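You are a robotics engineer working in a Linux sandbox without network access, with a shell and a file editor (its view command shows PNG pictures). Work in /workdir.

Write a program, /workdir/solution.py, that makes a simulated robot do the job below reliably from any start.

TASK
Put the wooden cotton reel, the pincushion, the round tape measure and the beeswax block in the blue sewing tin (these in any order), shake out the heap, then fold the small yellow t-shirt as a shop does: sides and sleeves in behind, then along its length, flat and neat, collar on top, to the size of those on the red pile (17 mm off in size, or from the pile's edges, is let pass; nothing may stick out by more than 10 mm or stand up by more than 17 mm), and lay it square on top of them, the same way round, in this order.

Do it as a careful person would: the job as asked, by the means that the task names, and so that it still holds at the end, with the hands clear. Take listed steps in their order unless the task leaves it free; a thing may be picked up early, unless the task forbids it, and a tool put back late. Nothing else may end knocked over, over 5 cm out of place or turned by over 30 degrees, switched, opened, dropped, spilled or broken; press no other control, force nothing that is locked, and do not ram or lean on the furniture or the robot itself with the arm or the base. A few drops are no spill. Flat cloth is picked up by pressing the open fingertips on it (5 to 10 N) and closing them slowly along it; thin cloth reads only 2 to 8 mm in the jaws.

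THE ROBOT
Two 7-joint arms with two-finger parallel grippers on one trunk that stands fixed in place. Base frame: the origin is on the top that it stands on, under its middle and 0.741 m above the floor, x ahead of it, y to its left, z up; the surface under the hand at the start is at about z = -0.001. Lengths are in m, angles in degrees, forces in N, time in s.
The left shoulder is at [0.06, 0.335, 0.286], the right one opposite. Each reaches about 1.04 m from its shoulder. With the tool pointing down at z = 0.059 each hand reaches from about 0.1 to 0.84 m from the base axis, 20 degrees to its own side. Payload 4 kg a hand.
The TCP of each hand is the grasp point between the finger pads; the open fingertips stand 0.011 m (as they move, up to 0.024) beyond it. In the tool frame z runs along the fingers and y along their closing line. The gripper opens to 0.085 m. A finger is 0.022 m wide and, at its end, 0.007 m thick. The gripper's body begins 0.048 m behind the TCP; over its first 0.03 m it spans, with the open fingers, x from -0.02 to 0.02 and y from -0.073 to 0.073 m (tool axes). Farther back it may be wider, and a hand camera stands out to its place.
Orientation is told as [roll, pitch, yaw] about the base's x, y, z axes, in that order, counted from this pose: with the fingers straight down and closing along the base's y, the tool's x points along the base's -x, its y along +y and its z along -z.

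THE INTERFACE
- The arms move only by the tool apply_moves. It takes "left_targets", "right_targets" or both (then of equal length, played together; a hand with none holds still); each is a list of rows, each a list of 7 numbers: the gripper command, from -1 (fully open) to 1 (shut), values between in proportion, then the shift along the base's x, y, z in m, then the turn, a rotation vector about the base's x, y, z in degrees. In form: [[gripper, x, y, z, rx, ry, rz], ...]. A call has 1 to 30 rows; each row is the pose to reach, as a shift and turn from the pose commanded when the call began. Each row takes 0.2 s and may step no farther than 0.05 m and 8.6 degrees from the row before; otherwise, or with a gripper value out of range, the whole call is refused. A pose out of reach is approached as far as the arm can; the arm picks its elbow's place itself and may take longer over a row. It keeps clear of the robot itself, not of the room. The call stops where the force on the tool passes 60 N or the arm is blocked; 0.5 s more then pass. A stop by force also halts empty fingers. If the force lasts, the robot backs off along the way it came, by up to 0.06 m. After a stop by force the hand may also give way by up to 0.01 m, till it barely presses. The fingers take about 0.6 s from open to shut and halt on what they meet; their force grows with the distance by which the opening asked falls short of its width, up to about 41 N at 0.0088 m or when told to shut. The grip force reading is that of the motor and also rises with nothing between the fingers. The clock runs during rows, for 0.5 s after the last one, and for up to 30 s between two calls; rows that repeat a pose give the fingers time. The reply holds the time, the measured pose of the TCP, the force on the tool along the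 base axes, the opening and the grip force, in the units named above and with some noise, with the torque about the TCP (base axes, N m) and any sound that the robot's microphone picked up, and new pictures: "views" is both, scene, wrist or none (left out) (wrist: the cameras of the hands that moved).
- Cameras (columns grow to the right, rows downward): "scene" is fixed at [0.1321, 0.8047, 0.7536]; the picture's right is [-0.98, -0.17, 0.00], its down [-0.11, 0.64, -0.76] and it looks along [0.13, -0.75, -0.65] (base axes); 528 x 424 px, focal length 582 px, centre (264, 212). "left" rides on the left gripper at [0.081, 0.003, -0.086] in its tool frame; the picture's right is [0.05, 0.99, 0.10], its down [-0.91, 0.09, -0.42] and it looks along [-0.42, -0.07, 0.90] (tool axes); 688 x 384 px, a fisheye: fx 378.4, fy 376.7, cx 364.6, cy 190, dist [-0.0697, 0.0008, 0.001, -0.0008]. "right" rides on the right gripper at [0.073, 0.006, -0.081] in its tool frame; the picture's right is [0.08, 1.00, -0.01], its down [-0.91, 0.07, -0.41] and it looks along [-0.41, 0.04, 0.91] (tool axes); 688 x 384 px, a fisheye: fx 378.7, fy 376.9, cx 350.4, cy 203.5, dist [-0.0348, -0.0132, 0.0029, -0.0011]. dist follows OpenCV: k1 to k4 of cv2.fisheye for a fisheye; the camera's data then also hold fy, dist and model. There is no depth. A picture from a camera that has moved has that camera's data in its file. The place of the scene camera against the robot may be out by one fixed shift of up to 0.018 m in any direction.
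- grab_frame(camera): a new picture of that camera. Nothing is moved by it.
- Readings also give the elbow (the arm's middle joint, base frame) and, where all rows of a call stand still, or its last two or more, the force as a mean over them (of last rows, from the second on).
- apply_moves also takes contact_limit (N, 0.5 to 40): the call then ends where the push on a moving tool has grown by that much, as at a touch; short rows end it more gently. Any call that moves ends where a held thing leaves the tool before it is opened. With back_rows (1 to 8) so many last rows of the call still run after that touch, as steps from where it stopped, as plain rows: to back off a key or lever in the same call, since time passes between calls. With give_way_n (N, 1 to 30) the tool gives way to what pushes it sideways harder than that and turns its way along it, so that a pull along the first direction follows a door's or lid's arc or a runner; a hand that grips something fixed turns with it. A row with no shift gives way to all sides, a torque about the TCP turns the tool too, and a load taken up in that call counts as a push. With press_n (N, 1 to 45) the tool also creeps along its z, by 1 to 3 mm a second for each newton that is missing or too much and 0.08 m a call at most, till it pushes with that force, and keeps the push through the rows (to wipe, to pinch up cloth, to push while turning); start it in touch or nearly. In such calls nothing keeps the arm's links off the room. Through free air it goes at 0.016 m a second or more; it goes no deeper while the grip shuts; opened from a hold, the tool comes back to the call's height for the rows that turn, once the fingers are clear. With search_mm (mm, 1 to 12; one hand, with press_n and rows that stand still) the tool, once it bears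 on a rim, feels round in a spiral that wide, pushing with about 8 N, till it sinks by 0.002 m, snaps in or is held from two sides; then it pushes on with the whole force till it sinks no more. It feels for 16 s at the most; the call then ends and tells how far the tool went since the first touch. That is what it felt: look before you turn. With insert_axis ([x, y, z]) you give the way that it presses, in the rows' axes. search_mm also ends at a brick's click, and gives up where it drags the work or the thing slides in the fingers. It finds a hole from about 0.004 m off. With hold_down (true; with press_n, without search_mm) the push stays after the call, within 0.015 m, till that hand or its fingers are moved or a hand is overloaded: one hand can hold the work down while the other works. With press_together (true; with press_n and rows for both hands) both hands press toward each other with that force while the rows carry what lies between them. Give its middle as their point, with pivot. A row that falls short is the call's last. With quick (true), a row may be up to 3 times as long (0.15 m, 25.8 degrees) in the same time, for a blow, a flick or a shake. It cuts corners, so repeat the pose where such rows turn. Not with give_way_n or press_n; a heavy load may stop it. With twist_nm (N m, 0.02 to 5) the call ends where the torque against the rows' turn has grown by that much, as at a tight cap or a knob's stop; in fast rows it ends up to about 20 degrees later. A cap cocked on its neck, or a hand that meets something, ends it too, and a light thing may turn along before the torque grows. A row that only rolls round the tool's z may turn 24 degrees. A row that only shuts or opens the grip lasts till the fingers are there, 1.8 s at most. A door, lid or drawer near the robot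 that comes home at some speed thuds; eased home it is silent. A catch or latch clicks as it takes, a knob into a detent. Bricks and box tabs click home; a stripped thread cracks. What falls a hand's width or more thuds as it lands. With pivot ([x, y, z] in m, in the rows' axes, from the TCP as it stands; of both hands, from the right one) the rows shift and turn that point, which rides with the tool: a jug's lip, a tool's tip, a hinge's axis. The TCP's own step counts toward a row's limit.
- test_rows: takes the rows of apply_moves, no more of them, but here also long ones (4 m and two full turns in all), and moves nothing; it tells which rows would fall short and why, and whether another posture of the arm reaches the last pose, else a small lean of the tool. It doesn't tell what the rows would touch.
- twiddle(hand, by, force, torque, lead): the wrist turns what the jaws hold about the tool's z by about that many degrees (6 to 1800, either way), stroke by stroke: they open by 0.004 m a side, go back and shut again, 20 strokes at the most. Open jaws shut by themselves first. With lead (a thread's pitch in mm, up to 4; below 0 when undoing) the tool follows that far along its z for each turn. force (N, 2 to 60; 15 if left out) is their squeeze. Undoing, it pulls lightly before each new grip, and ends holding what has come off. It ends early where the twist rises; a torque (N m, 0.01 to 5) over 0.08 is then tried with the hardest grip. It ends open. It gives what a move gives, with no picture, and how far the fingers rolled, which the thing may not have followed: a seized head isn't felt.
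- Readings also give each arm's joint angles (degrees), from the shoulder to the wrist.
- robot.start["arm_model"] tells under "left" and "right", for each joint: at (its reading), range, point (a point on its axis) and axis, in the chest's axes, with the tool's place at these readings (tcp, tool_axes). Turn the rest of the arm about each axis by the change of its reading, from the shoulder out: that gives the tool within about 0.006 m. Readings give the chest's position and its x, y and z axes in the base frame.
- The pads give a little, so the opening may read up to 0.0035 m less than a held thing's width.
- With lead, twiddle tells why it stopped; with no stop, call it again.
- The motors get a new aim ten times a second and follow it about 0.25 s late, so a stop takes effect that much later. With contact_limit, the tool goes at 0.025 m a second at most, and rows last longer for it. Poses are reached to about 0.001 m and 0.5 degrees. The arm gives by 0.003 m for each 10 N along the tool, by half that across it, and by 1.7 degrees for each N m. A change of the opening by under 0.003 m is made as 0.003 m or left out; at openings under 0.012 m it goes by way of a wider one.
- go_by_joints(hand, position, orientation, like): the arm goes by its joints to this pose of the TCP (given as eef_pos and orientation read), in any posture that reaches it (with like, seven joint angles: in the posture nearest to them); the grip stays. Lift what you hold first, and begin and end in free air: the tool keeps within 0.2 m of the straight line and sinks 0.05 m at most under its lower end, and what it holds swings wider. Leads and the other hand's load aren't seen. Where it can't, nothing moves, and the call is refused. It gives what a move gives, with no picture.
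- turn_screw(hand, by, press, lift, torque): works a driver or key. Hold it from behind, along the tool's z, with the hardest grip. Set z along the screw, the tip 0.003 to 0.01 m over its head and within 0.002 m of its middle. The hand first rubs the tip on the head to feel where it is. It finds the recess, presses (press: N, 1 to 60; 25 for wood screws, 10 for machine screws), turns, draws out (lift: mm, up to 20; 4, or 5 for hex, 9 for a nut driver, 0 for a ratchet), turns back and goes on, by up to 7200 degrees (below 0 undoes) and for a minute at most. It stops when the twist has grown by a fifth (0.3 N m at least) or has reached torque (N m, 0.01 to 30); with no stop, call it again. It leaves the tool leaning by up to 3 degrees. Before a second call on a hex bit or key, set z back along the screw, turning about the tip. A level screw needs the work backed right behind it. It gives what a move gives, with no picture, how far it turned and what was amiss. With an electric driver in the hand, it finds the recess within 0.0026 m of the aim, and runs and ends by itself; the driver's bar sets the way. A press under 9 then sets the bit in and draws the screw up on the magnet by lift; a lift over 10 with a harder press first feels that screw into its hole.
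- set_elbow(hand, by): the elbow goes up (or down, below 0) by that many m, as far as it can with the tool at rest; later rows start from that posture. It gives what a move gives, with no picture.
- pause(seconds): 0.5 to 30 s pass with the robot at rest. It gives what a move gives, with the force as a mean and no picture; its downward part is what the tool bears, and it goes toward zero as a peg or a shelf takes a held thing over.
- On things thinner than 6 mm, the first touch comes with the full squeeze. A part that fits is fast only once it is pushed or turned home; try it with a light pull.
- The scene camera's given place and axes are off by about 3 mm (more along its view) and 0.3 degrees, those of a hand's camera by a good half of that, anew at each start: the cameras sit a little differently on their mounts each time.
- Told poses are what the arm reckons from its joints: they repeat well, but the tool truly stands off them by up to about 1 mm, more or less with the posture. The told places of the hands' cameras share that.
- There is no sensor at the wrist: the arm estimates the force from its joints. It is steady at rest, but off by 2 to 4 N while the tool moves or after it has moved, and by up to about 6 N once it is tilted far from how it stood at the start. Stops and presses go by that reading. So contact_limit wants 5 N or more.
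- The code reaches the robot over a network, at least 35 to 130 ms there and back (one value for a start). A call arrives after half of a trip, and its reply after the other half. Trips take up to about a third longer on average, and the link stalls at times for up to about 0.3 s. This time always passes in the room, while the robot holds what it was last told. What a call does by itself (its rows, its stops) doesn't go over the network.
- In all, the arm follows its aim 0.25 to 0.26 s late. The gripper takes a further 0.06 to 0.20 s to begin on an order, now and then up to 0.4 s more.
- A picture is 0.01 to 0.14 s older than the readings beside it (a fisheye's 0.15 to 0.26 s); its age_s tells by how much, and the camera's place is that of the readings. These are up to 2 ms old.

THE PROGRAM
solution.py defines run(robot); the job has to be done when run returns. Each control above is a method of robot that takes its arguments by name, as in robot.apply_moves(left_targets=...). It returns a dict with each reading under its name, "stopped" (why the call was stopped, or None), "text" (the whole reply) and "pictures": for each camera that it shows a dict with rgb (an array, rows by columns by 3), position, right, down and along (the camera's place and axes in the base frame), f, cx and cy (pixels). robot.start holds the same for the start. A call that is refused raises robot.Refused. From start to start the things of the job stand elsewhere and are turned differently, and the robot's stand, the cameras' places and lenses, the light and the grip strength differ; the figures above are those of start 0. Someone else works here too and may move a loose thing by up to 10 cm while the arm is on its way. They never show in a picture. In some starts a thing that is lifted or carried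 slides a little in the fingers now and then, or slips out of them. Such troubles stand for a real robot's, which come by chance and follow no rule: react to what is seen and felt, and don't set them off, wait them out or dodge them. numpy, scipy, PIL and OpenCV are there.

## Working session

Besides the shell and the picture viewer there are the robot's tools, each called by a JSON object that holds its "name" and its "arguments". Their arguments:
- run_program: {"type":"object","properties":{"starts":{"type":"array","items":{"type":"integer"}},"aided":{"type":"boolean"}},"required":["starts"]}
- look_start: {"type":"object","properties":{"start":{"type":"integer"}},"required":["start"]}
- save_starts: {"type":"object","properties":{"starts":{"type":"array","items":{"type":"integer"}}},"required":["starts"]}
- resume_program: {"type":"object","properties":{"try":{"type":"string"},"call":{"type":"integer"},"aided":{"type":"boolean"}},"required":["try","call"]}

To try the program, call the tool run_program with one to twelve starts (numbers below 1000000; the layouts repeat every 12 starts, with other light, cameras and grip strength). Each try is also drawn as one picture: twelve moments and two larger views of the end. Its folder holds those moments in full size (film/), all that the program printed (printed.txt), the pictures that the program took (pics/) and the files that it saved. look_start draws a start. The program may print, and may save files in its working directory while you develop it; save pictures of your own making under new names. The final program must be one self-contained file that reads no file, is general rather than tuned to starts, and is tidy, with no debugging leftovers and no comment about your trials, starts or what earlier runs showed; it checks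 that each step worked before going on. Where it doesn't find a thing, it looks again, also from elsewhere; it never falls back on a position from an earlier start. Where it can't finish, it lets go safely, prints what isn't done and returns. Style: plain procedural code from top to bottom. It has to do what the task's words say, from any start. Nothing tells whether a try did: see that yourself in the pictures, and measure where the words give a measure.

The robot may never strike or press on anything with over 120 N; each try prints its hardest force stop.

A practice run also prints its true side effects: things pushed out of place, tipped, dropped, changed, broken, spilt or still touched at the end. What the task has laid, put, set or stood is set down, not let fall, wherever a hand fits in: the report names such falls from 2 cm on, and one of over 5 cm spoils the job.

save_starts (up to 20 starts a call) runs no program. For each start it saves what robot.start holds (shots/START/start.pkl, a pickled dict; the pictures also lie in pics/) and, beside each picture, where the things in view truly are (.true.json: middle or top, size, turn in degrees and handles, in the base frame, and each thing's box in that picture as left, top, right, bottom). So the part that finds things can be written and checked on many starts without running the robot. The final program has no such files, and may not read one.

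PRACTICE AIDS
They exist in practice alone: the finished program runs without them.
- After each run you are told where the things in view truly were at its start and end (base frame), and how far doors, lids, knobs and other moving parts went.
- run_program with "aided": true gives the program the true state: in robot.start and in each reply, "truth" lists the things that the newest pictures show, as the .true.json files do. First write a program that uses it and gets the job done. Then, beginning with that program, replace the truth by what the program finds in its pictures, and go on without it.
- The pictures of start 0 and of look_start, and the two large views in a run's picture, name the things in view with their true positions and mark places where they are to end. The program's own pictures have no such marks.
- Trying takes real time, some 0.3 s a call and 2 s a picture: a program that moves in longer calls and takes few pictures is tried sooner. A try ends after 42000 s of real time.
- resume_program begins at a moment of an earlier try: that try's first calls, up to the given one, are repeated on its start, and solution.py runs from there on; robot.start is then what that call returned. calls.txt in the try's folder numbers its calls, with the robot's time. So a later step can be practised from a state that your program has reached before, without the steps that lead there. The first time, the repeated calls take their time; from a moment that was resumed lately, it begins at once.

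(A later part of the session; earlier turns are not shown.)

```bash
cd /workdir && cat dev/e_cloth.py
```

```text
# ---------------------------------------------------------------- handling cloth

SIDE = {'left': 1, 'right': -1}
WIDTH = 0.175                       # of the folded shirt
DIAGONAL = 0.455                    # from a held sleeve to the held far corner of the hem

# The shirt's outline on the folding place: laid down by a sleeve and the far corner of the hem, and lying open.
ACROSS = np.array([(-124, 262), (-146, 184), (-110, 160), (-130, -236), (-112, -252), (-54, -184), (76, -100), (96, -142),
                   (172, -130), (180, -26), (154, 102), (86, 190), (-20, 240)]) / 1000
OPEN = np.array([(-200, -160), (45, -162), (35, -200), (110, -245), (175, -175), (222, -55), (222, 55), (175, 175),
                 (110, 245), (35, 200), (45, 162), (-200, 160)]) / 1000
STRIP = np.clip(OPEN, [-1, -WIDTH / 2], [1, WIDTH / 2])


def cloth_map(pictures, frame, height):
    """Where the pictures show yellow cloth round a frame, and where they show the table at all."""
    yellow, known = from_above(pictures, yellowness, frame, REACH, height)
    yellow *= free_room(out_of(frame, grid(REACH, CELL)), but='pile') > 0
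    return cv2.morphologyEx((yellow > 0.22).astype(np.uint8), cv2.MORPH_OPEN, disc(3)), known


def see_cloth(frame, points, height=0.004, heights=(0.42, 0.52, 0.6), rounds=3):
    """The outline of the yellow cloth in a frame, from pictures of these points and of where it goes on beyond them."""
    pictures = []
    for _ in range(rounds):
        pictures += view(points, heights, enough=0.95)
        st['pictures'], (st['cloth'], known) = pictures, cloth_map(pictures, frame, height)
        outline = outline_of(st['cloth'])
        if outline is None or area(outline) < 0.002:
            outline, points = None, patch(frame, (-0.3, -0.3), (0.3, 0.3))
            continue
        unseen = ~known & (cv2.dilate(filled(outline).astype(np.uint8), disc(3)) > 0)
        if unseen.sum() < 25:
            break
        points = out_of(frame, grid(REACH, CELL)[~known & (cv2.dilate(unseen.astype(np.uint8), disc(15)) > 0)][::20], height)
    if outline is None:
        raise Failed('the yellow shirt is not to be seen')
    return outline


def print_shows(outline):
    """Whether the newest map shows the shirt's print, which is on its front."""
    inner = cv2.erode(filled(outline).astype(np.uint8), disc(15))
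    return (inner > st['cloth']).sum() * CELL ** 2 > 0.0006


def walk(outline, index, distance):
    """The place on an outline that lies this far on from one of its points, and the way out there."""
    smooth = ndimage.gaussian_filter1d(np.roll(outline, -index, 0), 3, axis=0, mode='wrap')
    run = np.cumsum(length(np.diff(smooth, axis=0, prepend=smooth[:1])))
    k = np.abs(run - distance % run[-1]).argmin()
    along = unit(smooth[(k + 10) % len(smooth)] - smooth[k - 10])
    return smooth[k], np.array([along[1], -along[0]])


def footing(place, out, cloth, inner=0.0, outer=0.04):
    """The nearest place on the cloth from which the fingers, so far in and out of it, stand on one level."""
    shifts = lattice((-0.036, -0.036), (0.036, 0.036), 19)
    under = placed(np.insert(place[:2] + shifts, 2, out, axis=1), lattice((-inner - 0.011, -0.015), (outer + 0.011, 0.015)))
    steps = sum(np.ptp(np.sign(beside(st[name], size, under)), axis=1) for name, size in (('board', BOARD), ('pile', PILE)))
    depths = np.array([cv2.pointPolygonTest(cloth[:, :2].astype(np.float32), point, True) for point in place[:2] + shifts])
    return place + np.r_[shifts[(length(shifts) + 0.1 * steps + (depths < np.clip(depths[len(depths) // 2], 0.011, 0.016))).argmin()], 0]


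def plan_pinch(spots, then={}, gap=0.04, sweep=1.0):
    """A plan to pinch up cloth at spots (place, bearing of the outer finger) and go on by the waypoints `then`.

    With a sweep of 1 the inner finger stays at the place while the outer one comes to it.
    """
    paths, shifts = {}, {}
    for hand, (place, out) in spots.items():
        shifts[hand], axes = sweep * gap / 2 * heading(out), tool(out + 90)
        middle = place + shifts[hand]
        middle[2] += level(patch(np.r_[middle[:2], out], (-gap / 2 - 0.008, -0.012), (gap / 2 + 0.008, 0.012)))
        paths[hand] = [(middle + up * UP, axes, slack) for up, slack in ((0.13, 46), (0.05, -35), (0, -35))] + then.get(hand, [])
    return dict(plan_either_way(paths, gap), gap=gap, shifts=shifts)


def pinch(best):
    """Pinch as planned, a little farther in where the jaws stay empty, and give the waypoints that are to follow."""
    begin(best)
    empty = best['path']
    for deeper in (0, 0.4, 0.8):
        inward = {hand: -deeper * best['shifts'][hand] for hand in empty}
        move({hand: [(path[1][0] + inward[hand], path[1][1], best['gap']), (path[2][0] + inward[hand] + 0.008 * UP, path[2][1])]
              for hand, path in empty.items()})
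        parts = np.r_[np.zeros(5), np.linspace(0, 1, 7)]
        rows = {hand + '_targets': [[grip_value(best['gap'] * (1 - part)), *(-part * best['shifts'][hand]), 0, 0, 0] for part in parts]
                for hand in empty}
        command('apply_moves', **rows, press_n=8)
        st['gap'].update(dict.fromkeys(empty, 0.0))
        empty = {hand: path for hand, path in empty.items() if jaw(hand) < 0.0008}
        expect(all(jaw(hand) < 0.017 for hand in best['path']), 'the fingers hold more than cloth')
        if not empty:
            return {hand: path[3:] for hand, path in best['path'].items()}
        move({hand: [(pose(hand)[0] + 0.012 * UP,), (None, None, 0.025)] for hand in empty})
    raise Failed('the fingers find no cloth')


def kept(moved):
    if not moved:
        raise Failed('the cloth left a hand')


def release():
    """Lower whatever the hands hold, from high up toward the folding place, open them and go clear."""
    hands = [hand for hand in HANDS if holds(hand)]
    heights = {hand: pose(hand)[0][2] - st['table_z'] - level(pose(hand)[0]) for hand in hands}
    if max(heights.values(), default=0) > 0.05:
        lows = {hand: pose(hand)[0] + 0.5 * (heights[hand] > 0.2) * (at(st['place']) - pose(hand)[0]) for hand in hands}
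        with contextlib.suppress(Failed):
            carry({hand: [(at(low, level(low) + 0.05), upright(hand), 86)] for hand, low in lows.items()})
    if hands:
        with contextlib.suppress(Failed):
            move({hand: [(None, None, 0.035)] for hand in hands})
            carry({hand: [(pose(hand)[0] + 0.12 * UP, upright(hand), 46)] for hand in hands})


def abreast(frame, width, stations, axes):
    """Waypoints for both hands side by side over a frame: (forward, height, lean allowed) each."""
    return {hand: [(out_of(frame, (x, SIDE[hand] * width / 2), height), axes[hand], slack) for x, height, slack in stations]
            for hand in HANDS}


def shake():
    swing = 0.035 * heading(st['place'][2])
    paths = {hand: [(pose(hand)[0] + f * swing, upright(hand), 60) for f in (1, 1, -1, -1, 1, 1, 0)] for hand in HANDS}
    kept(carry(paths, pace=0.1, rest=3, quick=True))


def plan_tip(hand, frame, outline, tip, deep, closings, then=((0.0, 0.37, 60), (0.17, 0.29, 60), (-0.11, 0.04, 46))):
    """A plan to pinch the cloth a little way in from a tip of its outline, with the closing line turned from it by one of some angles."""
    inward = unit(outline[length(outline - tip) < 0.05].mean(0) - tip)
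    place, cloth, gap = out_of(frame, tip + deep * inward), out_of(frame, outline), 0.02 + deep
    return cheapest((plan_pinch({hand: (footing(place, closing, cloth, gap / 2, gap / 2), closing)},
                                abreast(st['across'], DIAGONAL, then, dict.fromkeys(HANDS, tool(closing + 90))), gap, sweep=0)
                     for closing in frame[2] + bearing(inward) + np.array(closings)), BARRED)


def far_corner(frame, outline, way):
    """The corner of an outline that lies farthest toward a bearing."""
    along, across = into(np.r_[outline.mean(0), way - frame[2]], outline).T
    return outline[(along + 0.35 * np.abs(across)).argmax()]


def take_tip(frame, outline, tip):
    """Take a tip of the cloth with the left hand; where that is out of its reach, the right hand draws it nearer first."""
    deep, closings = 0.035 if level(out_of(frame, outline)) == PILE[2] else 0.018, (0, 45, -45, 90)
    best = plan_tip('left', frame, outline, tip, deep, closings)
    if best['cost'] >= BARRED:
        pinch(plan_tip('right', frame, outline, tip, deep, closings, then=()))
        frame, (start, _), axes = shifted(st['place'], 0.15, 0.2), pose('right'), upright('right')
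        carry({'right': [(start + 0.08 * UP, axes, 60), (at(frame, 0.06), axes, 60)]})
        release()
        outline = see_cloth(frame, patch(frame, (-0.12, -0.12), (0.12, 0.12)), 0.01, rounds=1)
        best = plan_tip('left', frame, outline, far_corner(frame, outline, bearing(at(frame) - start)), 0.018, closings)
    pinch(best)


def take_tail():
    """Let the shirt hang from the left hand, lay its lowest part on the table and take its tip with the right hand."""
    place, axes = st['place'], upright('left')
    path = [(pose('left')[0] + 0.1 * UP, axes, 46), (out_of(place, (-0.07, -0.1), 0.57), axes, 86),
            (out_of(place, (-0.08, -0.12), 0.52), axes, 86), (out_of(place, (0.06, 0.24), 0.24), axes, 60)]
    make_way('right', arm_balls('left', plan({'left': path}, True)['q']['left']).reshape(-1, 4))
    kept(carry({'left': path[:2]}, rest=2))
    kept(carry({'left': path[2:]}))
    frame = shifted(np.r_[path[3][0][:2], bearing(path[2][0] - path[3][0])], 0.3)
    outline = see_cloth(frame, patch(frame, (-0.06, -0.13), (0.14, 0.13)), heights=(0.33, 0.42), rounds=1)
    tip = outline[(length(outline - [-0.3, 0]) - 0.35 * outline[:, 1]).argmax()]
    pinch(plan_tip('right', frame, outline, tip, 0.03, (90, 55, 125, 20)))


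def lay_across():
    """Stretch the shirt between the hands, shake it out, lay it down and give its outline."""
    axes = {hand: upright(hand) for hand in HANDS}
    raised = abreast(st['across'], DIAGONAL, [(0.0, 0.37, 60)], axes)
    kept(carry({hand: [(pose(hand)[0] + 0.06 * UP, axes[hand], 46)] + raised[hand] for hand in HANDS}))
    shake()
    carry(abreast(st['across'], DIAGONAL - 0.01, [(0.17, 0.31, 60), (0.17, 0.27, 60), (-0.11, 0.02, 35)], axes))
    release()
    return see_cloth(st['across'], patch(st['across'], (-0.1, -0.2), (0.2, 0.2)), 0.008, rounds=2)


def plan_shoulders(outline):
    """A plan to take the shoulders of a shirt that lies across, let it hang and lay it open."""
    place, spots = st['across'], {}
    cuff = (into(best_fit(outline, ACROSS, 24), outline) @ [0.8, -0.6]).argmax()
    for hand in HANDS:
        point, out = walk(outline, cuff, 0.29 + SIDE[hand] * (0.072 + P['wide'][hand]))
        ways = [(footing(out_of(place, point - 0.028 * out), way, out_of(place, outline)), way)
                for way in place[2] + bearing(out) + np.array([0, 25, -25, 45, -45])]
        spots[hand] = cheapest((dict(plan_pinch({hand: way}), way=way) for way in ways), 15)['way']
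    stations = [(0.03, 0.15, 60), (-0.1, 0.42, 60), *[(-0.23, 0.41, 60)] * 3, (-0.22, 0.36, 60), (-0.12, 0.3, 60), (0.15, 0.06, 46), (0.165, 0.008, 35)]
    return plan_pinch(spots, abreast(shifted(st['place'], 0, 0.01), 0.12 + 0.9 * sum(P['wide'].values()), stations, dict.fromkeys(HANDS, tool(place[2] + 90))))


def edge(outline, xs, side):
    """How far an outline reaches to one side at these places along it."""
    level = np.abs(outline[:, 0] - np.asarray(xs)[..., None]) < 1.5 * CELL
    return side * np.where(level, side * outline[:, 1], -1).max(-1)


def lined_up(frame, outline):
    """A frame along the shirt's middle with its origin half a shirt from the hem, and the outline in it."""
    for _ in range(3):
        hem = np.median(edge(outline[:, ::-1], np.linspace(-0.06, 0.06, 7), -1))
        xs = hem + np.linspace(0.06, 0.18, 7)
        slope, offset = np.polyfit(xs, (edge(outline, xs, 1) + edge(outline, xs, -1)) / 2, 1)
        shift = np.array([hem + 0.2, offset + slope * (hem + 0.2), np.degrees(np.arctan(slope))])
        frame, outline = shifted(frame, *shift), into(shift, outline)
    return frame, outline


def arc(start, reach, skew, out, end, lean, aside):
    """Waypoints that turn held cloth over a line `reach` inward of it, leave it `end` above the surface and go clear."""
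    line, path = start - reach * heading(out), []
    end += level(patch(np.r_[line[:2], out], (-reach - 0.03, -0.02), (-reach + 0.03, 0.02)))
    for angle in range(30, 181, 30):
        part = angle / 180
        across, up, _ = [reach - 0.004 * part, reach, 0] * heading(angle)
        path.append((line + across * heading(out) + (0.003 + 0.85 * up + end * part) * UP + min(1, 2 * part) * aside,
                     tool(out + 90 + skew * (1 - P['mirror'] * part), lean * max(0, 1.5 * part - 0.5), out), 46))
    away = path[-1][0] - 0.03 * heading(out)
    return path + [(away + up * UP, *path[-1][1:]) for up in (0.02, 0.1)]


def plan_fold(cloth, grips, out, end, gap, lean, stretch=0.0):
    """A plan to pinch cloth at two grips (place, distance from the fold, skew of the jaws) and fold it over."""
    places = [footing(place, out + skew, cloth, outer=gap) for place, _, skew in grips]
    grips = [(place, reach + (place - wanted) @ heading(out), skew) for place, (wanted, reach, skew) in zip(places, grips)]
    middle = (grips[0][0] + grips[1][0]) / 2
    order = sorted((HANDS, HANDS[::-1]), key=lambda hands: sum(length(grip[0] - shoulder(hand)) ** 2 for hand, grip in zip(hands, grips)))
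    return cheapest((plan_pinch({hand: (place, out + skew) for hand, (place, _, skew) in zip(hands, grips)},
                                {hand: arc(*grip, out, end, lean, stretch * unit(grip[0] - middle)) for hand, grip in zip(hands, grips)}, gap)
                     for hands in order), 20)


def plan_side(frame, outline, side, line):
    """A plan to fold a side in by its hem and its sleeve."""
    sleeve = np.arange(0.03, 0.14, 0.004)
    cuff = sleeve[(ndimage.uniform_filter1d(side * edge(outline, sleeve, side), 7) + P['high'] * sleeve).argmax()]

    hem = np.median(edge(outline[:, ::-1], side * np.linspace(0.1, 0.13, 5), -1))

    def grip(x, deep, more, skew=0):
        y = edge(outline, max(x, hem + 0.035), side) - side * deep
        return out_of(frame, (x, y)), side * (y - line) + more, side * skew

    return cheapest((plan_fold(out_of(frame, outline), [grip(hem + 0.04 - skew / 4000, 0.024, P['more'][0], skew), grip(cuff, deep, P['more'][1])], frame[2] + 90 * side, 0.012, 0.04, 30)
                     for skew, deep in ((0, 0.024), (35, 0.024), (0, 0.045), (55, 0.024), (80, 0.024), (35, 0.06))), 60)


def plan_length(frame, outline):
    """A plan to fold the collar end over the hem end by the shoulders."""
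    xs = np.r_[-0.17:-0.08:0.02, 0.08:0.17:0.02]
    slope, offset = np.polyfit(xs, (edge(outline, xs, 1) + edge(outline, xs, -1)) / 2, 1)
    shift = np.array([0, offset, np.degrees(np.arctan(slope))])
    frame, outline, ys = shifted(frame, *shift), into(shift, outline), np.array(P['ys'])
    xs, line = edge(outline[:, ::-1], ys, 1), outline[:, 0].max() - PILE[0] - 0.007
    return cheapest((plan_fold(out_of(frame, outline), [(out_of(frame, (x, y), 0.003), x - line, skew) for x, y, skew in zip(xs - deep, ys, skews)],
                               frame[2], 0.015, gap, 10, P['stretch'])
                     for skews in ((0, 0), (0, 35), (-35, 0)) for deep, gap in ((P['deep'], P['deep'] + 0.01), (0.035, 0.036))), 60)


def lead_cloth(best, pace=0.03):
    """Pinch cloth, lead it as planned and open the fingers on the last two steps; give the place that it got to."""
    then = pinch(best)
    arrived = move({hand: path[:-2] for hand, path in then.items()}, pace)
    end = np.mean([pose(hand)[0] for hand in then], 0)
    if arrived:
        move({hand: [(None, None, 0.025)] + path[-2:] for hand, path in then.items()}, 0.02)
    release()
    return end


def packet_of(frame, outline):
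    """The frame of a folded shirt (x toward the collar, as about in the given frame) and the outline in it."""
    for _ in range(3):
        middle = (outline.min(0) + outline.max(0)) / 2
        xs, ys = middle[0] + np.linspace(-0.085, 0.05, 12), middle[1] + np.linspace(-0.07, 0.07, 12)
        left, right, fold = edge(outline, xs, 1), edge(outline, xs, -1), edge(outline[:, ::-1], ys, -1)
        slope = (np.polyfit(xs, left, 1)[0] + np.polyfit(xs, right, 1)[0] - np.polyfit(ys, fold, 1)[0]) / 3
        shift = np.array([(np.median(fold) + outline[:, 0].max()) / 2, np.median(left + right) / 2, np.degrees(np.arctan(slope))])
        frame, outline = shifted(frame, *shift), into(shift, outline)
    return frame, outline
```

```bash
cd /workdir && cat dev/b_vision.py dev/c_room.py
```

```text
# ---------------------------------------------------------------- pictures

CELL, REACH = 0.002, 0.4            # a pixel of a map of the table, and how far a map reaches from its middle


def project(picture, points):
    """Where points of the base frame lie in a hand camera's picture."""
    offset = np.asarray(points) - picture['position']
    x, y, z = offset @ picture['right'], offset @ picture['down'], offset @ picture['along']
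    radius = np.hypot(x, y) + 1e-9
    angle = np.minimum(np.arctan2(radius, z), 1.35)
    scale = angle * np.polyval([*picture['dist'][::-1], 1], angle * angle) / radius
    return np.stack([picture['cx'] + picture['f'] * x * scale, picture['cy'] + picture['fy'] * y * scale], -1)


def rays(picture, pixels):
    """The directions in which a hand camera sees these pixels."""
    flat = (np.asarray(pixels, float) - [picture['cx'], picture['cy']]) / [picture['f'], picture['fy']]
    angle = length(flat)
    for _ in range(8):
        angle = length(flat) / np.polyval([*picture['dist'][::-1], 1], angle * angle)
    across = unit(flat) @ np.array([picture['right'], picture['down']])
    return across * np.sin(angle)[..., None] + np.cos(angle)[..., None] * picture['along']


def on_level(picture, pixels, height):
    """Where these pixels lie if they are at this height above the table."""
    directions = rays(picture, pixels)
    return picture['position'] + directions * (st['table_z'] + height - picture['position'][2]) / np.minimum(directions[..., 2:], -0.01)


def robot_in(picture, hand):
    """The pixels that the robot's own parts hide."""
    hidden = np.zeros(picture['rgb'].shape[:2], np.uint8)
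    tip, axes = pose(hand)
    half = jaw(hand) / 2
    for side in (-1, 1):
        finger = [(x, side * y, z) for x in (-0.014, 0.014) for y, z in
                  ((half - 0.002, 0.002), (half + 0.01, 0.002), (half - 0.002, -0.055), (half + 0.024, -0.05))]
        knuckle = [(x, side * y, z) for x in (-0.022, 0.022) for y, z in
                   ((half - 0.002, -0.04), (half + 0.022, -0.04), (0, -0.1), (half + 0.035, -0.1))]
        for part in (finger, knuckle):
            cv2.fillConvexPoly(hidden, cv2.convexHull(project(picture, tip + part @ axes.T).astype(np.int32)), 1)
    links = [arm_balls(hand, joints(hand))[:12], arm_balls(OTHER[hand], joints(OTHER[hand]))]
    balls = np.vstack([MAST, *links, *((link[1:] + link[:-1]) / 2 for link in links)])
    sight = unit(balls[:, :3] - picture['position'])
    across = unit(np.cross(sight, [0.3, 0.5, 0.8]))
    rings = heading(np.arange(0, 360, 30))[:, :2] @ np.stack([across, np.cross(sight, across)], 1)
    for ring in project(picture, balls[:, None, :3] + rings * (balls[:, None, 3:] + 0.008))[sight @ picture['along'] > 0.2]:
        cv2.fillConvexPoly(hidden, ring.astype(np.int32), 1)
    return hidden > 0


def look(hand):
    """A new picture from a hand's camera."""
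    picture = dict(st['robot'].grab_frame(camera=hand)['pictures'][hand])
    picture['hidden'] = robot_in(picture, hand)
    return picture


def colours(picture):
    return np.moveaxis(cv2.GaussianBlur(picture['rgb'].astype(np.float32), (0, 0), 0.8) + 1, -1, 0)


def yellowness(picture):
    red, green, blue = colours(picture)
    return (np.minimum(red, green) - blue) / (np.maximum(red, green) + 40)


def redness(picture):
    red, green, _ = colours(picture)
    return 4 * (red - green) / (red + green)


def greenness(picture):
    red, green, blue = colours(picture)
    return 2.5 * (green - (red + blue) / 2 - np.maximum(np.maximum(red, blue) - green, 0)) / green


def blueness(picture):
    red, green, blue = colours(picture)
    return 3 * (blue - np.maximum(red, green)) / blue


def whiteness(picture):
    return colours(picture).min(0) / 100 - 0.8


def creaminess(picture):
    red, green, blue = colours(picture)
    return np.minimum(red, green) / 100 - 0.7 - np.maximum(blue - green, 0) / 50


def not_table(picture):
    return 3 * np.maximum.reduce([redness(picture), blueness(picture), 3 * yellowness(picture) - 0.4]) - 0.3


def grid(reach, cell):
    steps = cell * np.arange(-round(reach / cell), round(reach / cell) + 1)
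    return np.stack(np.meshgrid(steps, steps, indexing='ij'), -1)


def sample(picture, values, points):
    """The values that a picture has at a grid of points, and how well it shows each of them."""
    pixels = project(picture, points).astype(np.float32)
    clear = cv2.distanceTransform(np.pad(~picture['hidden'][1:-1, 1:-1], 1).astype(np.uint8), cv2.DIST_L2, 3)
    steep = np.clip(unit(picture['position'] - points)[..., 2], 0, 1)
    weight = cv2.remap(np.clip((clear - 1) / 10, 0, 1), pixels, None, cv2.INTER_LINEAR) * steep ** 6
    return cv2.remap(values.astype(np.float32), pixels, None, cv2.INTER_LINEAR), weight


def from_above(pictures, measure, frame, reach, height):
    """A map round a frame of what `measure` finds in the pictures, and where the map is known."""
    points = out_of(frame, grid(reach, CELL), height)
    values, weights = np.moveaxis([sample(picture, measure(picture), points) for picture in pictures], 1, 0)
    return (values * weights).sum(0) / (weights.sum(0) + 1e-9), weights.sum(0) > 1e-4


def read_cameras(start):
    """Each hand camera's data in its tool's frame, counted from the fingertips."""
    st['camera'] = {}
    for hand in HANDS:
        picture, (tip, axes) = start['pictures'][hand], pose(hand)
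        st['camera'][hand] = dict(picture, position=(picture['position'] - tip) @ axes,
                                  **{key: picture[key] @ axes for key in ('right', 'down', 'along')})


def in_sight(hand, q, points):
    """For each posture, which points the camera would see above the fingers and past the other arm and the mast."""
    camera, (tip, axes, _, _) = st['camera'][hand], kinematics(hand, q)
    pixels = project(camera, (points - tip[:, None]) @ axes)
    lowest = project(camera, [0.014, 0, 0])[1] - 6
    framed = (pixels > 8).all(-1) & (pixels < [camera['rgb'].shape[1] - 8, lowest]).all(-1)
    eye = (tip + axes @ camera['position'])[:, None]
    balls = np.vstack([MAST, arm_balls(OTHER[hand], joints(OTHER[hand])), arm_balls(hand, joints(hand))[:5]])
    to_balls, sight = balls[:, :3] - eye, points - eye
    along = np.clip(unit(sight) @ np.swapaxes(to_balls, 1, 2), 0, length(sight)[..., None])
    return framed & ((to_balls ** 2).sum(-1)[:, None] - along ** 2 > (balls[:, 3] + 0.012) ** 2).all(-1), sight


def view(points, heights=(0.42, 0.52, 0.6), most=2, enough=0.98):
    """Pictures by the empty hands that together show these points from above."""
    pictures, wanted = [], np.ones(len(points), bool)
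    while len(pictures) < most and wanted.mean() > 1 - enough:
        middle, choices = points[wanted].mean(0), []
        aside = np.vstack([np.zeros(3), *(far * heading(np.arange(0, 360, 45)) for far in (0.1, 0.22))])
        eyes = np.array([at(middle + shift, height) for shift in aside for height in heights for _ in range(12)])
        for hand in (hand for hand in HANDS if not holds(hand)):
            camera, other = st['camera'][hand], arm_balls(OTHER[hand], joints(OTHER[hand]))
            axes = np.tile([tool(facing) for facing in st['table'][2] + np.arange(0, 360, 30)], (len(eyes) // 12, 1, 1))
            swing = np.cross(axes @ rays(camera, [camera['cx'], 0.68 * camera['cy']]), unit(middle - eyes))
            axes = turn(unit(swing) * np.degrees(np.arcsin(length(swing)))[:, None]) @ axes
            q, there = postures(hand, eyes - axes @ camera['position'], axes, 0)
            cost = strain(hand, q, there, other) + np.abs(q - joints(hand)).max(1) / 60
            q, cost = np.vstack([joints(hand), q[cost < BARRED]]), np.r_[-1, cost[cost < BARRED]]
            seen, sight = in_sight(hand, q, points)
            cost += 40 * (1 - seen * np.abs(unit(sight)[..., 2]))[:, wanted].mean(1) + 10 * length(sight).mean(1)
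            for i in np.argsort(cost)[:24]:
                direct = is_free(hand, joint_line(joints(hand), q[i]), other, (0, 0)).all()
                choices.append((cost[i] - 6 * direct, hand, q[i], seen[i]))
        for _, hand, q, seen in sorted(choices, key=lambda choice: choice[0]):
            if pictures and not (seen & wanted).any():
                return pictures
            if go_to_posture(hand, q):
                break
        pictures.append(look(hand))
        wanted &= ~in_sight(hand, joints(hand)[None], points)[0][0]
    return pictures


def disc(radius):
    return cv2.getStructuringElement(cv2.MORPH_ELLIPSE, (2 * radius + 1, 2 * radius + 1))


def outline_of(mask):
    """The outline of a map's largest blob, anticlockwise from above, in the map's frame; None if there is none."""
    contours, _ = cv2.findContours(mask.astype(np.uint8), cv2.RETR_EXTERNAL, cv2.CHAIN_APPROX_NONE)
    if not contours:
        return None
    return (max(contours, key=cv2.contourArea)[:, 0, ::-1] - (len(mask) - 1) / 2) * CELL


def area(outline):
    return cv2.contourArea(outline.astype(np.float32))


def filled(outline, reach=REACH):
    mask = np.zeros((int(2 * reach / CELL + 1.5),) * 2, np.uint8)
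    return cv2.fillPoly(mask, [np.round((np.asarray(outline)[:, ::-1] + reach) / CELL).astype(np.int32)], 1) > 0


def overlap(first, second):
    """The share that two outlines have in common."""
    first, second = filled(first), filled(second)
    return (first & second).sum() / max((first | second).sum(), 1)


def best_fit(outline, shape, most):
    """The frame, turned by no more than `most`, in which an outline is most like a shape."""
    middle, own = (grid(REACH, CELL)[filled(points)].mean(0) for points in (outline, shape))
    return max((shifted(np.r_[middle, yaw], *-own) for yaw in range(-most, most + 1, 3)), key=lambda frame: _overlap(into(frame, outline), shape))


# ---------------------------------------------------------------- finding things

BOARD = (0.29, 0.19, 0.011)         # sizes: length, width, height
TIN, TIN_FLOOR, TIN_FULL = (0.17, 0.14, 0.035), 0.004, 0.046
PILE = (0.223, 0.184, 0.042)
BASKET = (0.3, 0.23, 0.085)
SIZES = {'pincushion': (0.048, 0.048, 0.04), 'tape measure': (0.05, 0.05, 0.018),
         'reel': (0.032, 0.032, 0.042), 'beeswax': (0.045, 0.028, 0.02)}

# How each thing looks from above: length, width, corner radius and height of its outline, and its colour.
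LOOKS = {'board': (0.285, 0.185, 0, 0.011, not_table),
         'tin': (0.167, 0.137, 0.012, 0.033, blueness), 'pile': (0.206, 0.178, 0.012, 0.038, redness),
         'basket': (0.296, 0.226, 0.025, 0.075, not_table), 'pincushion': (0.048, 0.048, 0.024, 0.024, greenness),
         'tape measure': (0.05, 0.05, 0.025, 0.018, whiteness), 'reel': (0.032, 0.032, 0.016, 0.042, creaminess),
         'beeswax': (0.045, 0.028, 0.002, 0.02, creaminess)}
SURE = 0.72                         # the least score of a match that is believed


def level(points):
    """The height of the highest surface under some places: the table's, the board's or the pile's."""
    return max(size[2] * float(np.min(beside(st[name], size, points)) < 0) for name, size in (('board', BOARD), ('pile', PILE)))


def free_room(points, but=None):
    """How far places on the table lie from its edges, the robot's feet and what stands on it."""
    along, out = np.moveaxis(into(st['table'], points), -1, 0)
    gaps = [along, out, TABLE[0] - along, TABLE[1] - out, length(points[..., :2]) - 0.05]
    gaps += [length(points[..., :2] - shoulder(hand)[:2]) - 0.055 for hand in HANDS]
    return np.min(gaps + [beside(*box, points) for name, box in st['boxes'].items() if name != but], 0)


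def edge_directions(image, faint):
    """Cosine and sine of twice the direction of the edges in a map, fading where they are faint."""
    x, y = np.gradient(image, axis=(0, 1))
    return np.dstack([(x * x - y * y).sum(2), 2 * (x * y).sum(2)]) / ((x * x + y * y).sum(2, keepdims=True) + faint ** 2)


def template(name, yaw, cell):
    long, wide, corner, _, _ = LOOKS[name]
    out = (beside(np.array([0, 0, yaw]), (long - 2 * corner, wide - 2 * corner), grid(np.hypot(long, wide) / 2 + 2 * cell, cell)) - corner) / cell
    rim, inside, round_it = np.exp(-2 * out ** 2), out < 0, (out > 0) & (out < 0.1 * wide / cell)
    return np.dstack([edge_directions(out[..., None], 0.1) * rim[..., None] / rim.sum(),
                      0.6 * inside / inside.sum() - 0.4 * round_it / round_it.sum()]).astype(np.float32)


def find(pictures, name, near, reach, base=0.0, but=()):
    """The best match for a thing within reach of a place and outside some boxes: its frame and how good it is."""
    long, wide, corner, height, colour = LOOKS[name]
    frame, cell = np.r_[near[:2], 0], max(long / 24, 0.002)
    yaws = np.arange(0, 180, 5.0) if 2 * corner < long else np.zeros(1)
    while True:
        half = np.hypot(long, wide) / 2 + 2 * cell
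        points, total, weights = out_of(frame, grid(half + reach, cell), base + height), 0, 1e-4
        for picture in pictures:
            layers = np.dstack([np.log(picture['rgb'] + 40.0), np.clip(colour(picture), 0, 1)])
            values, weight = sample(picture, cv2.GaussianBlur(layers, (0, 0), np.clip(350 * cell, 1, 5)), points)
            weight = cv2.erode(weight, disc(1))[..., None]
            total, weights = total + weight * np.dstack([edge_directions(values[..., :3], 0.03 + 6 * min(cell, 0.01)), values[..., 3]]), weights + weight
        total[beside(shifted(st['table'], TABLE[0] / 2, TABLE[1] / 2), TABLE, points) > 0.02] = 0
        for box in but:
            total[beside(*box, points) < 0] = 0
        scores = np.array([cv2.matchTemplate((total / weights).astype(np.float32), template(name, yaw, cell), cv2.TM_CCORR) for yaw in yaws])
        k, *spot = np.unravel_index(scores.argmax(), scores.shape)
        frame = np.r_[out_of(frame, (np.array(spot) - (len(scores[k]) - 1) / 2) * cell)[:2], frame[2] + yaws[k]]
        if cell < max(0.0011, long / 160):
            return frame, scores.max()
        reach, cell = 1.5 * cell, cell / 2.6
        yaws = np.degrees(2 * cell / long) * np.arange(-4, 5) if len(yaws) > 1 else yaws


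def find_table(pictures):
    """The table's frame, in the corner of the two walls, from the edges of its green top."""
    rims = [np.zeros((0, 2))]
    for picture in pictures:
        red, green, blue = colours(picture)
        top = cv2.morphologyEx(((green > 1.13 * red) & (green > 1.08 * blue) & (green > 40)).astype(np.uint8), cv2.MORPH_OPEN, disc(2))
        contours, _ = cv2.findContours(top, cv2.RETR_EXTERNAL, cv2.CHAIN_APPROX_NONE)
        rims += [on_level(picture, contour[:, 0], 0)[:, :2] for contour in contours if cv2.contourArea(contour) > 3000]
    rim = np.vstack(rims)
    if len(rim) < 300:
        raise Failed('the table is not to be seen')
    angles = np.arange(-60, 60, 0.25)
    ahead = rim @ heading(angles)[:, :2].T
    at_wall = np.abs(ahead - np.percentile(ahead, 98, axis=0)) < 0.006
    best = at_wall.sum(0).argmax()
    left = heading(angles[best] + 90)
    right_wall = min(np.percentile(rim @ left[:2], 0.5) - 0.008, shoulder('right') @ left - 0.1)
    corner = (np.median(ahead[at_wall[:, best], best]) + 0.008) * heading(angles[best]) + right_wall * left
    st['table'] = np.r_[corner[:2], angles[best] + 90]


def find_furnishings(pictures):
    """Find the board with the tin, the pile and the baskets; False if one of them is in doubt."""
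    middle = out_of(st['table'], np.array(TABLE) / 2)
    st['tin'], tin = find(pictures, 'tin', middle, 0.7, BOARD[2])
    st['board'], board = find(pictures, 'board', st['tin'], 0.15)
    st['pile'], pile = find(pictures, 'pile', middle, 0.7, but=[(st['board'], BOARD)])
    st['boxes'], scores = {'pile': (st['pile'], PILE)}, [tin, board, pile]
    for name in ('one basket', 'other basket'):
        frame, score = find(pictures, 'basket', middle, 0.7, but=[(st['board'], BOARD), *st['boxes'].values()])
        st['boxes'][name] = (frame, BASKET)
        scores.append(score)
    return min(scores) > SURE


def feel_table():
    """Find the table's height by resting the fingertips on a bare place."""
    spots = patch(st['table'], (0.2, 0.14), (1.25, 0.38))
    off_board = beside(st['board'], BOARD, spots)
    spots = spots[np.argsort(lack(np.minimum(free_room(spots), off_board), 0.07, 0.03) + off_board)[:4]]
    best = cheapest([plan({hand: [(spot + up * UP, upright(hand), slack) for up, slack in ((0.15, 25), (0.07, 8), (0, 0))]}, True)
                     for spot in spots for hand in HANDS])
    begin(best)
    (hand, (above, _, (spot, axes))), = best['path'].items()
    move({hand: [(spot + 0.016 * UP, axes, 0.02)]})
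    for _ in range(8):
        before = pose(hand)[0][2]
        command('apply_moves', **{hand + '_targets': [[grip_value(0.02), 0, 0, 0, 0, 0, 0]] * 12}, press_n=7)
        if before - pose(hand)[0][2] < 0.002:
            st['table_z'] = pose(hand)[0][2]
            mind_lamp(st['table_z'])
            return move({hand: [above]})
    raise Failed('the table is not to be felt')


def survey():
    start = st['robot'].start
    pictures = [dict(start['pictures'][hand], hidden=robot_in(start['pictures'][hand], hand)) for hand in HANDS]
    find_table(pictures)
    mind_lamp(st['table_z'] - 0.007)
    for parts in (2, 4):
        for low, high in itertools.pairwise(np.linspace(0.05, TABLE[0] - 0.05, parts + 1)):
            points = patch(st['table'], (low, 0.1), (high, 0.68), 0.04)
            pictures += view(points, heights=(0.45, 0.55, 0.62), most=2, enough=0.88)
            find_table(pictures)
        if find_furnishings(pictures):
            return feel_table()
    raise Failed('the tin, the pile or a basket is not to be seen')
```

```bash
cd /workdir && cat dev/d_things.py dev/z_dev.py; cat dev/sum.sh dev/l.sh dev/b.sh dev/pk.py dev/res.py dev/off.py
```

```text
# ---------------------------------------------------------------- the tin and the small things

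SLOTS = {'pincushion': (-0.031, 0.031), 'tape measure': (-0.03, -0.031), 'reel': (0.037, 0.033), 'beeswax': (0.037, -0.03)}


def in_tin(frame):
    return beside(st['tin'], TIN, frame) < -0.01


def locate(pictures, name, near, reach, but=()):
    """The frame of a thing that stands on the table, on the board or in the tin; None if it is not seen."""
    frame, score = find(pictures, name, near, reach, level(near), but)
    frame, score = find(pictures, name, frame, 0.012, level(frame) + (TIN_FLOOR if name != 'tin' and in_tin(frame) else 0), but)
    return frame if score > SURE else None


def place_tin(pictures, near, reach):
    """Note where the pictures show the tin; False if they don't."""
    frame = locate(pictures, 'tin', near, reach)
    if frame is not None:
        st['tin'] = np.r_[frame[:2], st['tin'][2] + wrap(frame[2] - st['tin'][2], 180)]
    return frame is not None


def see_tin(near):
    """Look at the tin, searching more widely if need be, and give the pictures."""
    for reach, heights in ((0.14, (0.36, 0.42)), (0.3, (0.45, 0.55)), (0.6, (0.55, 0.62))):
        pictures = view(patch(near, (-reach, -0.8 * reach), (reach, 0.8 * reach), 0.02), heights, enough=0.9)
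        if place_tin(pictures, near, reach + 0.06):
            return pictures
    raise Failed('the tin is not to be seen')


def see_things():
    """Find the board, the tin and the four small things anew."""
    pictures, st['things'] = see_tin(st['board']), {}
    frame, score = find(pictures, 'board', st['board'], 0.11)
    if score > SURE:
        st['board'] = frame
    for reach in (0.24, 0.3, 0.5):
        for name in (name for name in reversed(SIZES) if name not in st['things']):
            frame = locate(pictures, name, st['board'], reach, [(frame, SIZES[other]) for other, frame in st['things'].items()])
            if frame is not None:
                st['things'][name] = frame
        if len(st['things']) == len(SIZES):
            return
        pictures = view(patch(st['board'], (-reach, -reach), (reach, reach), 0.02), (0.45, 0.55), most=3)
    raise Failed('not to be seen: ' + ', '.join(name for name in SIZES if name not in st['things']))


def finger_room(name, closing, gap):
    """How near the open fingers come to the tin and to the other things."""
    fingers = out_of(np.r_[st['things'][name][:2], closing], [(x * (gap / 2 + 0.006), y) for x in (-1, 1) for y in (-0.007, 0.007)])
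    gaps = [beside(st['tin'], TIN, fingers) - 0.003]
    gaps += [length(fingers[:, :2] - frame[:2]) - SIZES[other][0] / 2 for other, frame in st['things'].items() if other != name]
    return np.min(gaps) - 0.007


def plan_lift(start, end, closings, lift, lean=0):
    """A plan to go down to one place and over to another, with the closing line's bearing at each."""
    first, second = (tool(closing + 90, lean, closing + 90) for closing in closings)
    top = max(start[2], end[2]) + lift
    path = [(start + 0.145 * UP, first, 16), (start + 0.06 * UP, first, 8), (start, first, 0), (np.r_[start[:2], top], first, 0),
            (np.r_[end[:2], top], second, 0), (end, second, 0)]
    return dearer(cheapest(plan_either_way({hand: path}, st['gap'][hand]) for hand in HANDS), abs(lean))


def take_over(best, gap, least):
    """Grip, carry and set down as planned, unless the jaws hold less than `least`."""
    begin(best)
    (hand, path), = best['path'].items()
    if move({hand: [(*path[1], gap)]}) and move({hand: [path[2]]}, contact_limit=10):
        move({hand: [(None, None, 0.0)]})
        if jaw(hand) > least and move({hand: path[3:-1]}, pace=0.02) and jaw(hand) > least:
            move({hand: path[-1:]}, contact_limit=8)
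    move({hand: [(None, None, gap)]})
    carry({hand: [(pose(hand)[0] + up * UP, pose(hand)[1], slack) for up, slack in ((0.06, 8), (0.14, 25))]})


def choose_grip(name, misses):
    """The closing line's bearing and the opening that leave the fingers most room; another one after each miss."""
    yaw, (long, wide, _) = st['things'][name][2], SIZES[name]
    grips = [(yaw + 90, wide + 0.014), (yaw, long + 0.012)]
    if long == wide:
        grips = [(st['tin'][2] + angle, wide + 0.014) for angle in sorted(range(-75, 91, 15), key=abs)]
    return sorted(grips, key=lambda grip: -min(finger_room(name, *grip), 0.008))[misses % len(grips)]


def plan_into_tin(name, closing):
    frame, high = st['things'][name], SIZES[name][2]
    slots = out_of(st['tin'], np.array([(1, 1), (1, -1), (-1, 1), (-1, -1)]) * SLOTS[name], level(st['tin']) + TIN_FLOOR)
    slot = max(slots, key=lambda slot: min([0.055] + [length(slot[:2] - other[:2]) for other in st['things'].values() if in_tin(other)]))
    above = (0.002 if high < 0.03 else 0.006) * UP
    return plan_lift(at(frame, level(frame)) + above, slot + above, (closing, closing + wrap(st['tin'][2] - closing, 180)), 0.048)


def put_in_tin(name, closing, gap):
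    """Go above a thing, see whether it is still there, and carry it to a free quarter of the tin."""
    best = plan_into_tin(name, closing)
    begin(best)
    frame = locate([look(*best['path'])], name, st['things'][name], 0.012)
    if frame is not None:
        st['things'][name] = frame
        take_over(plan_into_tin(name, closing), gap, 0.01)


def fill_tin():
    tried = []
    for _ in range(16):
        see_things()
        outside = [name for name in SIZES if not in_tin(st['things'][name])]
        if not outside:
            return
        name = min(outside, key=tried.count)
        put_in_tin(name, *choose_grip(name, tried.count(name)))
        tried.append(name)
    raise Failed('not in the tin: ' + ', '.join(outside))


def plan_tin(start, goal):
    """A plan to carry the tin by one of its short walls."""
    walls = [[out_of(frame, (end * (TIN[0] / 2 + 0.001), 0), level(frame) + 0.011) for frame in (start, goal)] for end in (1, -1)]
    return cheapest((cheapest(plan_lift(*wall, (start[2], goal[2]), 0.018, lean) for wall in walls) for lean in (0, 18, -18)), 30)


def move_tin(goal):
    st['boxes'].pop('tin', None)
    for _ in range(5):
        best = plan_tin(st['tin'], goal)
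        begin(best)
        if place_tin([look(*best['path'])], st['tin'], 0.015):
            take_over(plan_tin(st['tin'], goal), 0.024, -1)
            see_tin(goal)
        else:
            see_tin(st['tin'])
        if length(st['tin'][:2] - goal[:2]) < 0.015 and abs(st['tin'][2] - goal[2]) < 10:
            st['boxes']['tin'] = (st['tin'], (*TIN[:2], level(st['tin']) + TIN_FULL))
            return
    raise Failed('the tin does not get to its place')


# ======== development harness
import builtins, pickle, time, traceback
np.set_printoptions(precision=3, suppress=True, linewidth=200)
DEV = dict(n=0, shots=[], log=[], t0=time.time(), cpu=time.process_time())
def log(*a):
    with open('out.txt', 'a') as f: builtins.print(*a, file=f)
def keep():
    DEV.setdefault('states', {})[DEV['n']] = pickle.dumps({k: v for k, v in st.items() if k not in ('robot', 'now', 'arm')})
def command(name, **arguments):
    t = time.time(); t0 = st['now']['t']; cpu = time.process_time() - DEV['cpu']
    r = st['now'] = getattr(st['robot'], name)(**arguments)
    DEV['n'] += 1; DEV['cpu'] = time.process_time()
    hands = [h for h in HANDS if h + '_targets' in arguments or arguments.get('hand') == h]
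    s = f"[{DEV['n']}] {name[:5]} {time.time()-t:.0f}s t {r['t']} +{r['t']-t0:.1f}" + (f' cpu {cpu:.1f}' if cpu > 0.5 else '')
    for h in hands: s += f" | {h[0]} {pose(h)[0]} lean {np.degrees(np.arccos(min(1,-pose(h)[1][2,2]))):.0f} gap {r[h+'_finger_gap']} F {r[h+'_ft_force']} q {[round(x) for x in r[h+'_joint angles']]}"
    log(s)
    for l in r['text'].split('\n'):
        if l and not l.startswith(('t:', 'left_', 'right_', 'chest', 'left joints allow', 'right joints allow', 'truth', 'hardest', 'stops so')): log('    !!', l[:200])
    return r
def snap(*cams, tag=''):
    for c in cams:
        r = st['robot'].grab_frame(camera=c)
        DEV['n'] += 1
        DEV['shots'].append(dict(r['pictures'][c], cam=c, tag=tag, call=DEV['n'], truth=r.get('truth'), gap=dict(st['gap']), reading={k: v for k, v in st['now'].items() if k not in ('pictures', 'text', 'truth')}))
        tr = [x for x in r.get('truth') or [] if 'yellow' in x['name']]
        if tr: DEV['shirt'] = tr[0]
        log(f"[{DEV['n']}] snap#{len(DEV['shots'])-1} {c} {tag}", *[f"top {x['top_z']} open {x['lies_open']} own {x['own_corners']} neck {x['neck']}" for x in tr[:1] if c == cams[-1]])
    return DEV['shots'][-1]
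def look(hand):
    p = snap(hand); p['hidden'] = robot_in(p, hand); return p
_view = view
def view(points, *args, **options):
    ps = _view(points, *args, **options)
    for p in ps: p.update(group=DEV['n'], mid=points.mean(0), level=max(0.008, points[0, 2] - st['table_z']))
    return ps
def dev_finish():
    pickle.dump(DEV['shots'], open('shots.pkl', 'wb'))
    pickle.dump({k: v for k, v in st.items() if k not in ('robot', 'now')}, open('st.pkl', 'wb'))
    log('real total', round(time.time() - DEV['t0']))
def run(robot):
    st.update(robot=robot, now=robot.start, boxes={})
    st['gap'] = {h: (0.0 if jaw(h) < 0.02 else jaw(h)) for h in HANDS}
    read_arms(robot.start if 'arm_model' in robot.start else ARM0)
    read_cameras(robot.start if robot.start['t'] == 0 else {'pictures': {h: snap(h) for h in HANDS}})
    try: main()
    except Exception: log(traceback.format_exc())
    finally: dev_finish()
def why(best):
    for hand, q in best['q'].items():
        b = arm_balls(hand, q); o = arm_balls(OTHER[hand], best['q'][OTHER[hand]]) if OTHER[hand] in best['q'] else arm_balls(OTHER[hand], joints(OTHER[hand]))[:5]
        miss = length(kinematics(hand, q)[0] - [p for p, _ in best['path'][hand]])
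        for k, (s, g, og, jr) in enumerate(zip(strain(hand, q, miss < 0.002, o), room_gap(b), ball_gap(b, o), joint_room(hand, q))):
            if s > 8: log(f'why {hand[0]}{k}/{len(q)} s {s:.0f} room {g:.3f} other {og:.3f} joint {jr:.0f} miss {miss[k]:.3f}', q[k].round().astype(int), best['path'][hand][k][0])
#!/bin/bash
for d in $(ls -d runs/$1_start* | sort -V); do f=$d/out.txt; echo -n "${d##*start}: "; grep -E "^## variant" $f | sed 's/.*} //' | tr '\n' ' ';  grep -E "^## survey" $f | sed 's/.*float64(//; s/\(.......\).*/\1/' | tr '\n' ' '; grep -E "^cost|^[A-Za-z.]*Error|Failed:|Starting|line .* in |^## overlap|^real" $f | sed 's/|.*//; s/ *File.*py", line [0-9]* *, in//; s/## overlap/ov/; s/Starting again with the shirt/AGAIN/' | grep -vE "^ (run|main|job|g)$" | tr '\n' ';' | cut -c1-${2:-330}; done
#!/bin/bash
# l.sh run.start from to
awk -v a=$2 -v b=$3 '/^\[/{n=substr($1,2)+0} n>=a&&n<=b' runs/${1%%.*}_start${1##*.}/out.txt | grep -vE "snap|go_by|^why" | sed -E 's/ q \[[^]]*\]//g; s/ apply [0-9]+s t [0-9.]+//; s/ +/ /g; s/lean //g' | cut -c1-170
#!/bin/bash
cd /workdir; python3 dev/mk.py dev/a_motion.py dev/b_vision.py dev/c_room.py dev/d_things.py dev/e_cloth.py dev/f_pile.py dev/g_job.py dev/y_params.py dev/z_dev.py dev/z_exp.py dev/e_dry.py dev/e.py
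export OMP_NUM_THREADS=1
[ $# -gt 0 ] && printf '%s\n' "$@" | xargs -P 2 -I{} sh -c 'python3 dev/fake.py $(echo {} | tr , " ") >/dev/null'
for s in "$@"; do f=/tmp/dry${s%%,*}/out.txt; echo -n "$s: "; grep -oE " t [0-9.]+" $f | tail -1 | tr '\n' ' '; grep -E "^cost|^[A-Za-z]*Error|^Failed|Starting|line .* in " $f | sed 's/|.*//; s/ *File.*py", line [0-9]* *, in//' | tr '\n' ';' | cut -c1-420; echo; done
"""pk.py RUN.START...: packet against the true top slab after each move"""
exec(open('/workdir/dev/off.py').read())
for r in sys.argv[1:]:
    gs=groups_of(r); s=''
    for ps in gs:
        if ps[0].get('level',0)<0.04: continue
        red=sorted([t for p in ps for t in p['truth'] or [] if 'red t' in t['name']],key=lambda t:t['centre'][2])
        f=st['pile'].copy()
        if red: t=red[-1]; f=np.r_[t['centre'][:2],f[2]+wrap(t['yaw']+90-f[2],180)]
        use(ps[-1]); st['cloth'],_=cloth_map(ps,f,ps[0]['level']); o=outline_of(st['cloth']); p,oo=packet_of(f,o)
        s+=f"\n  c{ps[-1]['call']} off {(into(f,p)*1000).round().astype(int)} {p[2]-f[2]:.1f} size {(np.ptp(oo,axis=0)*1000).round().astype(int)} edges {((np.r_[o.max(0),-o.min(0)]-np.tile(PILE[:2],2)/2)*1000).round().astype(int)}"
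        if red: s+=f" slab {(into(st['pile'],f)*1000).round().astype(int)} {f[2]-st['pile'][2]:.0f} low {(into(f,red[0]['centre'])*1000).round().astype(int)} {wrap(red[0]['yaw']-t['yaw'],180):.0f}"
        with contextlib.suppress(IndexError): s+=f" top {(shirt(ps)['top_z']-st['table_z']-0.042)*1000:.0f}"
    print(r,s)
"""res.py RUN...: observer pictures, top view with the pile's edges, and stereo height map"""
exec(open('/workdir/dev/off.py').read())
ims=[];names=[]
def stereo(ms,pile,lo=0.036):
    global CELL
    CELL=0.00125; hs=lo+np.arange(0,0.074,0.002); cost=[]; rgbs=[]
    for h in hs:
        m=[rgb_map([p],pile,0.16,h).astype(np.float32) for p in ms]; rgbs.append((m[0]+m[1])/2)
        g=[np.log(x+20) for x in m]; g=[cv2.GaussianBlur(x,(0,0),0.7)-cv2.GaussianBlur(x,(0,0),4) for x in g]
        B=lambda x:cv2.GaussianBlur(x.sum(2),(0,0),4)
        cost.append(sum(B(a*b)/np.sqrt(B(a**2)*B(b**2)+1e-12) for a,b in itertools.combinations(g,2)))
    k=ndimage.gaussian_filter(np.array(cost),(0.5,1.6,1.6)).argmax(0); H=hs[k]-lo-0.006
    im=rgb_map(ms,pile,0.16,lo+0.02)
    y=yellowness({'rgb':im})>0.22; o=outline_of(y); y=filled(o,0.16)
    hm=np.ascontiguousarray(cv2.applyColorMap(np.clip(H/0.05*255,0,255).astype(np.uint8),cv2.COLORMAP_JET)[...,::-1]*y[...,None])
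    for a in (im,hm): cv2.rectangle(a,(128-76,128-92),(128+76,128+92),(255,255,255),1)
    CELL=0.002
    return im[::-1,::-1],hm[::-1,::-1],o,np.percentile(H[cv2.erode(y.astype(np.uint8),disc(8))>0],[50,90,99.7])
if __name__=='__main__':
  for r in sys.argv[1:]:
    sh=load(r); pile=st['pile'].copy()
    ms=[p for p in sh if (p.get('group') or 0)<0]
    for k in range(0,len(ms),3):
        im,hm,o,H=stereo(ms[k:k+3],pile)
        print(r,'extent',o.min(0),o.max(0),'H med/90/max',H,[round(t['top_z']-st['table_z']-0.042,3) for t in ms[k]['truth'] or [] if 'yellow' in t['name']])
        ims+=[im,hm]; names+=[r,'']
  tiles(ims,6,names)
"""offline access to the solution's functions"""
import sys,pickle,glob,os,json
from PIL import Image
for _f in ('a_motion','b_vision','c_room','d_things','e_cloth','f_pile','g_job','y_params'):
    if os.path.exists(f'/workdir/dev/{_f}.py'): exec(compile(open(f'/workdir/dev/{_f}.py').read(),f'/workdir/dev/{_f}.py','exec'))
np.set_printoptions(precision=3,suppress=True,linewidth=200)
_s=pickle.load(open('/workdir/shots/0/start.pkl','rb')); read_arms(_s)
def folder(r): return sorted(glob.glob('/workdir/runs/'+r.replace('.','_start')) or glob.glob(f'/workdir/runs/{r}*'))[-1]
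def load(r):
    d=folder(r); s=pickle.load(open(d+'/st.pkl','rb')); s.pop('arm',None); s['boxes'].pop('tin',None); st.update(s)
    sh=pickle.load(open(d+'/shots.pkl','rb'))
    for p in sh:
        if p['cam']!='scene' and 'hidden' not in p:
            use(p); p['hidden']=robot_in(p,p['cam'])
    return sh
def use(p):
    st['now']=p['reading']; st['gap']=p.get('gap') or {h:jaw(h) for h in HANDS}
def tiles(ims,cols=None,names=None):
    ims=[np.ascontiguousarray(i if i.ndim==3 else np.dstack([i]*3)).astype(np.uint8) for i in ims]
    for i,n in zip(ims,names or []): cv2.putText(i,str(n),(3,14),0,0.45,(255,255,255),1)
    cols=cols or min(len(ims),max(1,1600//ims[0].shape[1]))
    while len(ims)%cols: ims.append(0*ims[0])
    Image.fromarray(np.vstack([np.hstack(ims[k:k+cols]) for k in range(0,len(ims),cols)])).save('/workdir/pics/a.png')
def rgb_map(ps,frame,reach,h):
    return np.dstack([from_above(ps,lambda p:p['rgb'][...,i],frame,reach,h)[0] for i in range(3)]).astype(np.uint8)
def cloth_at(sh,call,frame,h=0.004,back=6):
    ps=[p for p in sh if call-back<=p['call']<=call]; use(ps[-1]); st['cloth'],known=cloth_map(ps,frame,h); return outline_of(st['cloth'])
_src=open('/workdir/dev/z_dev.py').read(); exec(_src[_src.index('def why'):]); log=print
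import re
def groups_of(r):
    sh=load(r); groups=[]; cur=[]
    for l in open(folder(r)+'/out.txt'):
        if ' apply ' in l or l.startswith('## see_pile'): cur=[]
        m=re.search(r'snap#(\d+)',l)
        if m: cur.append(sh[int(m[1])])
        if l.startswith('## see_cloth') and cur: groups.append(cur); cur=[]
    return groups
def shirt(ps): return [x for p in ps for x in p['truth'] or [] if 'yellow' in x['name']][0]
def T(u,v,h=0): return out_of(st['table'],(u,v),h)
```

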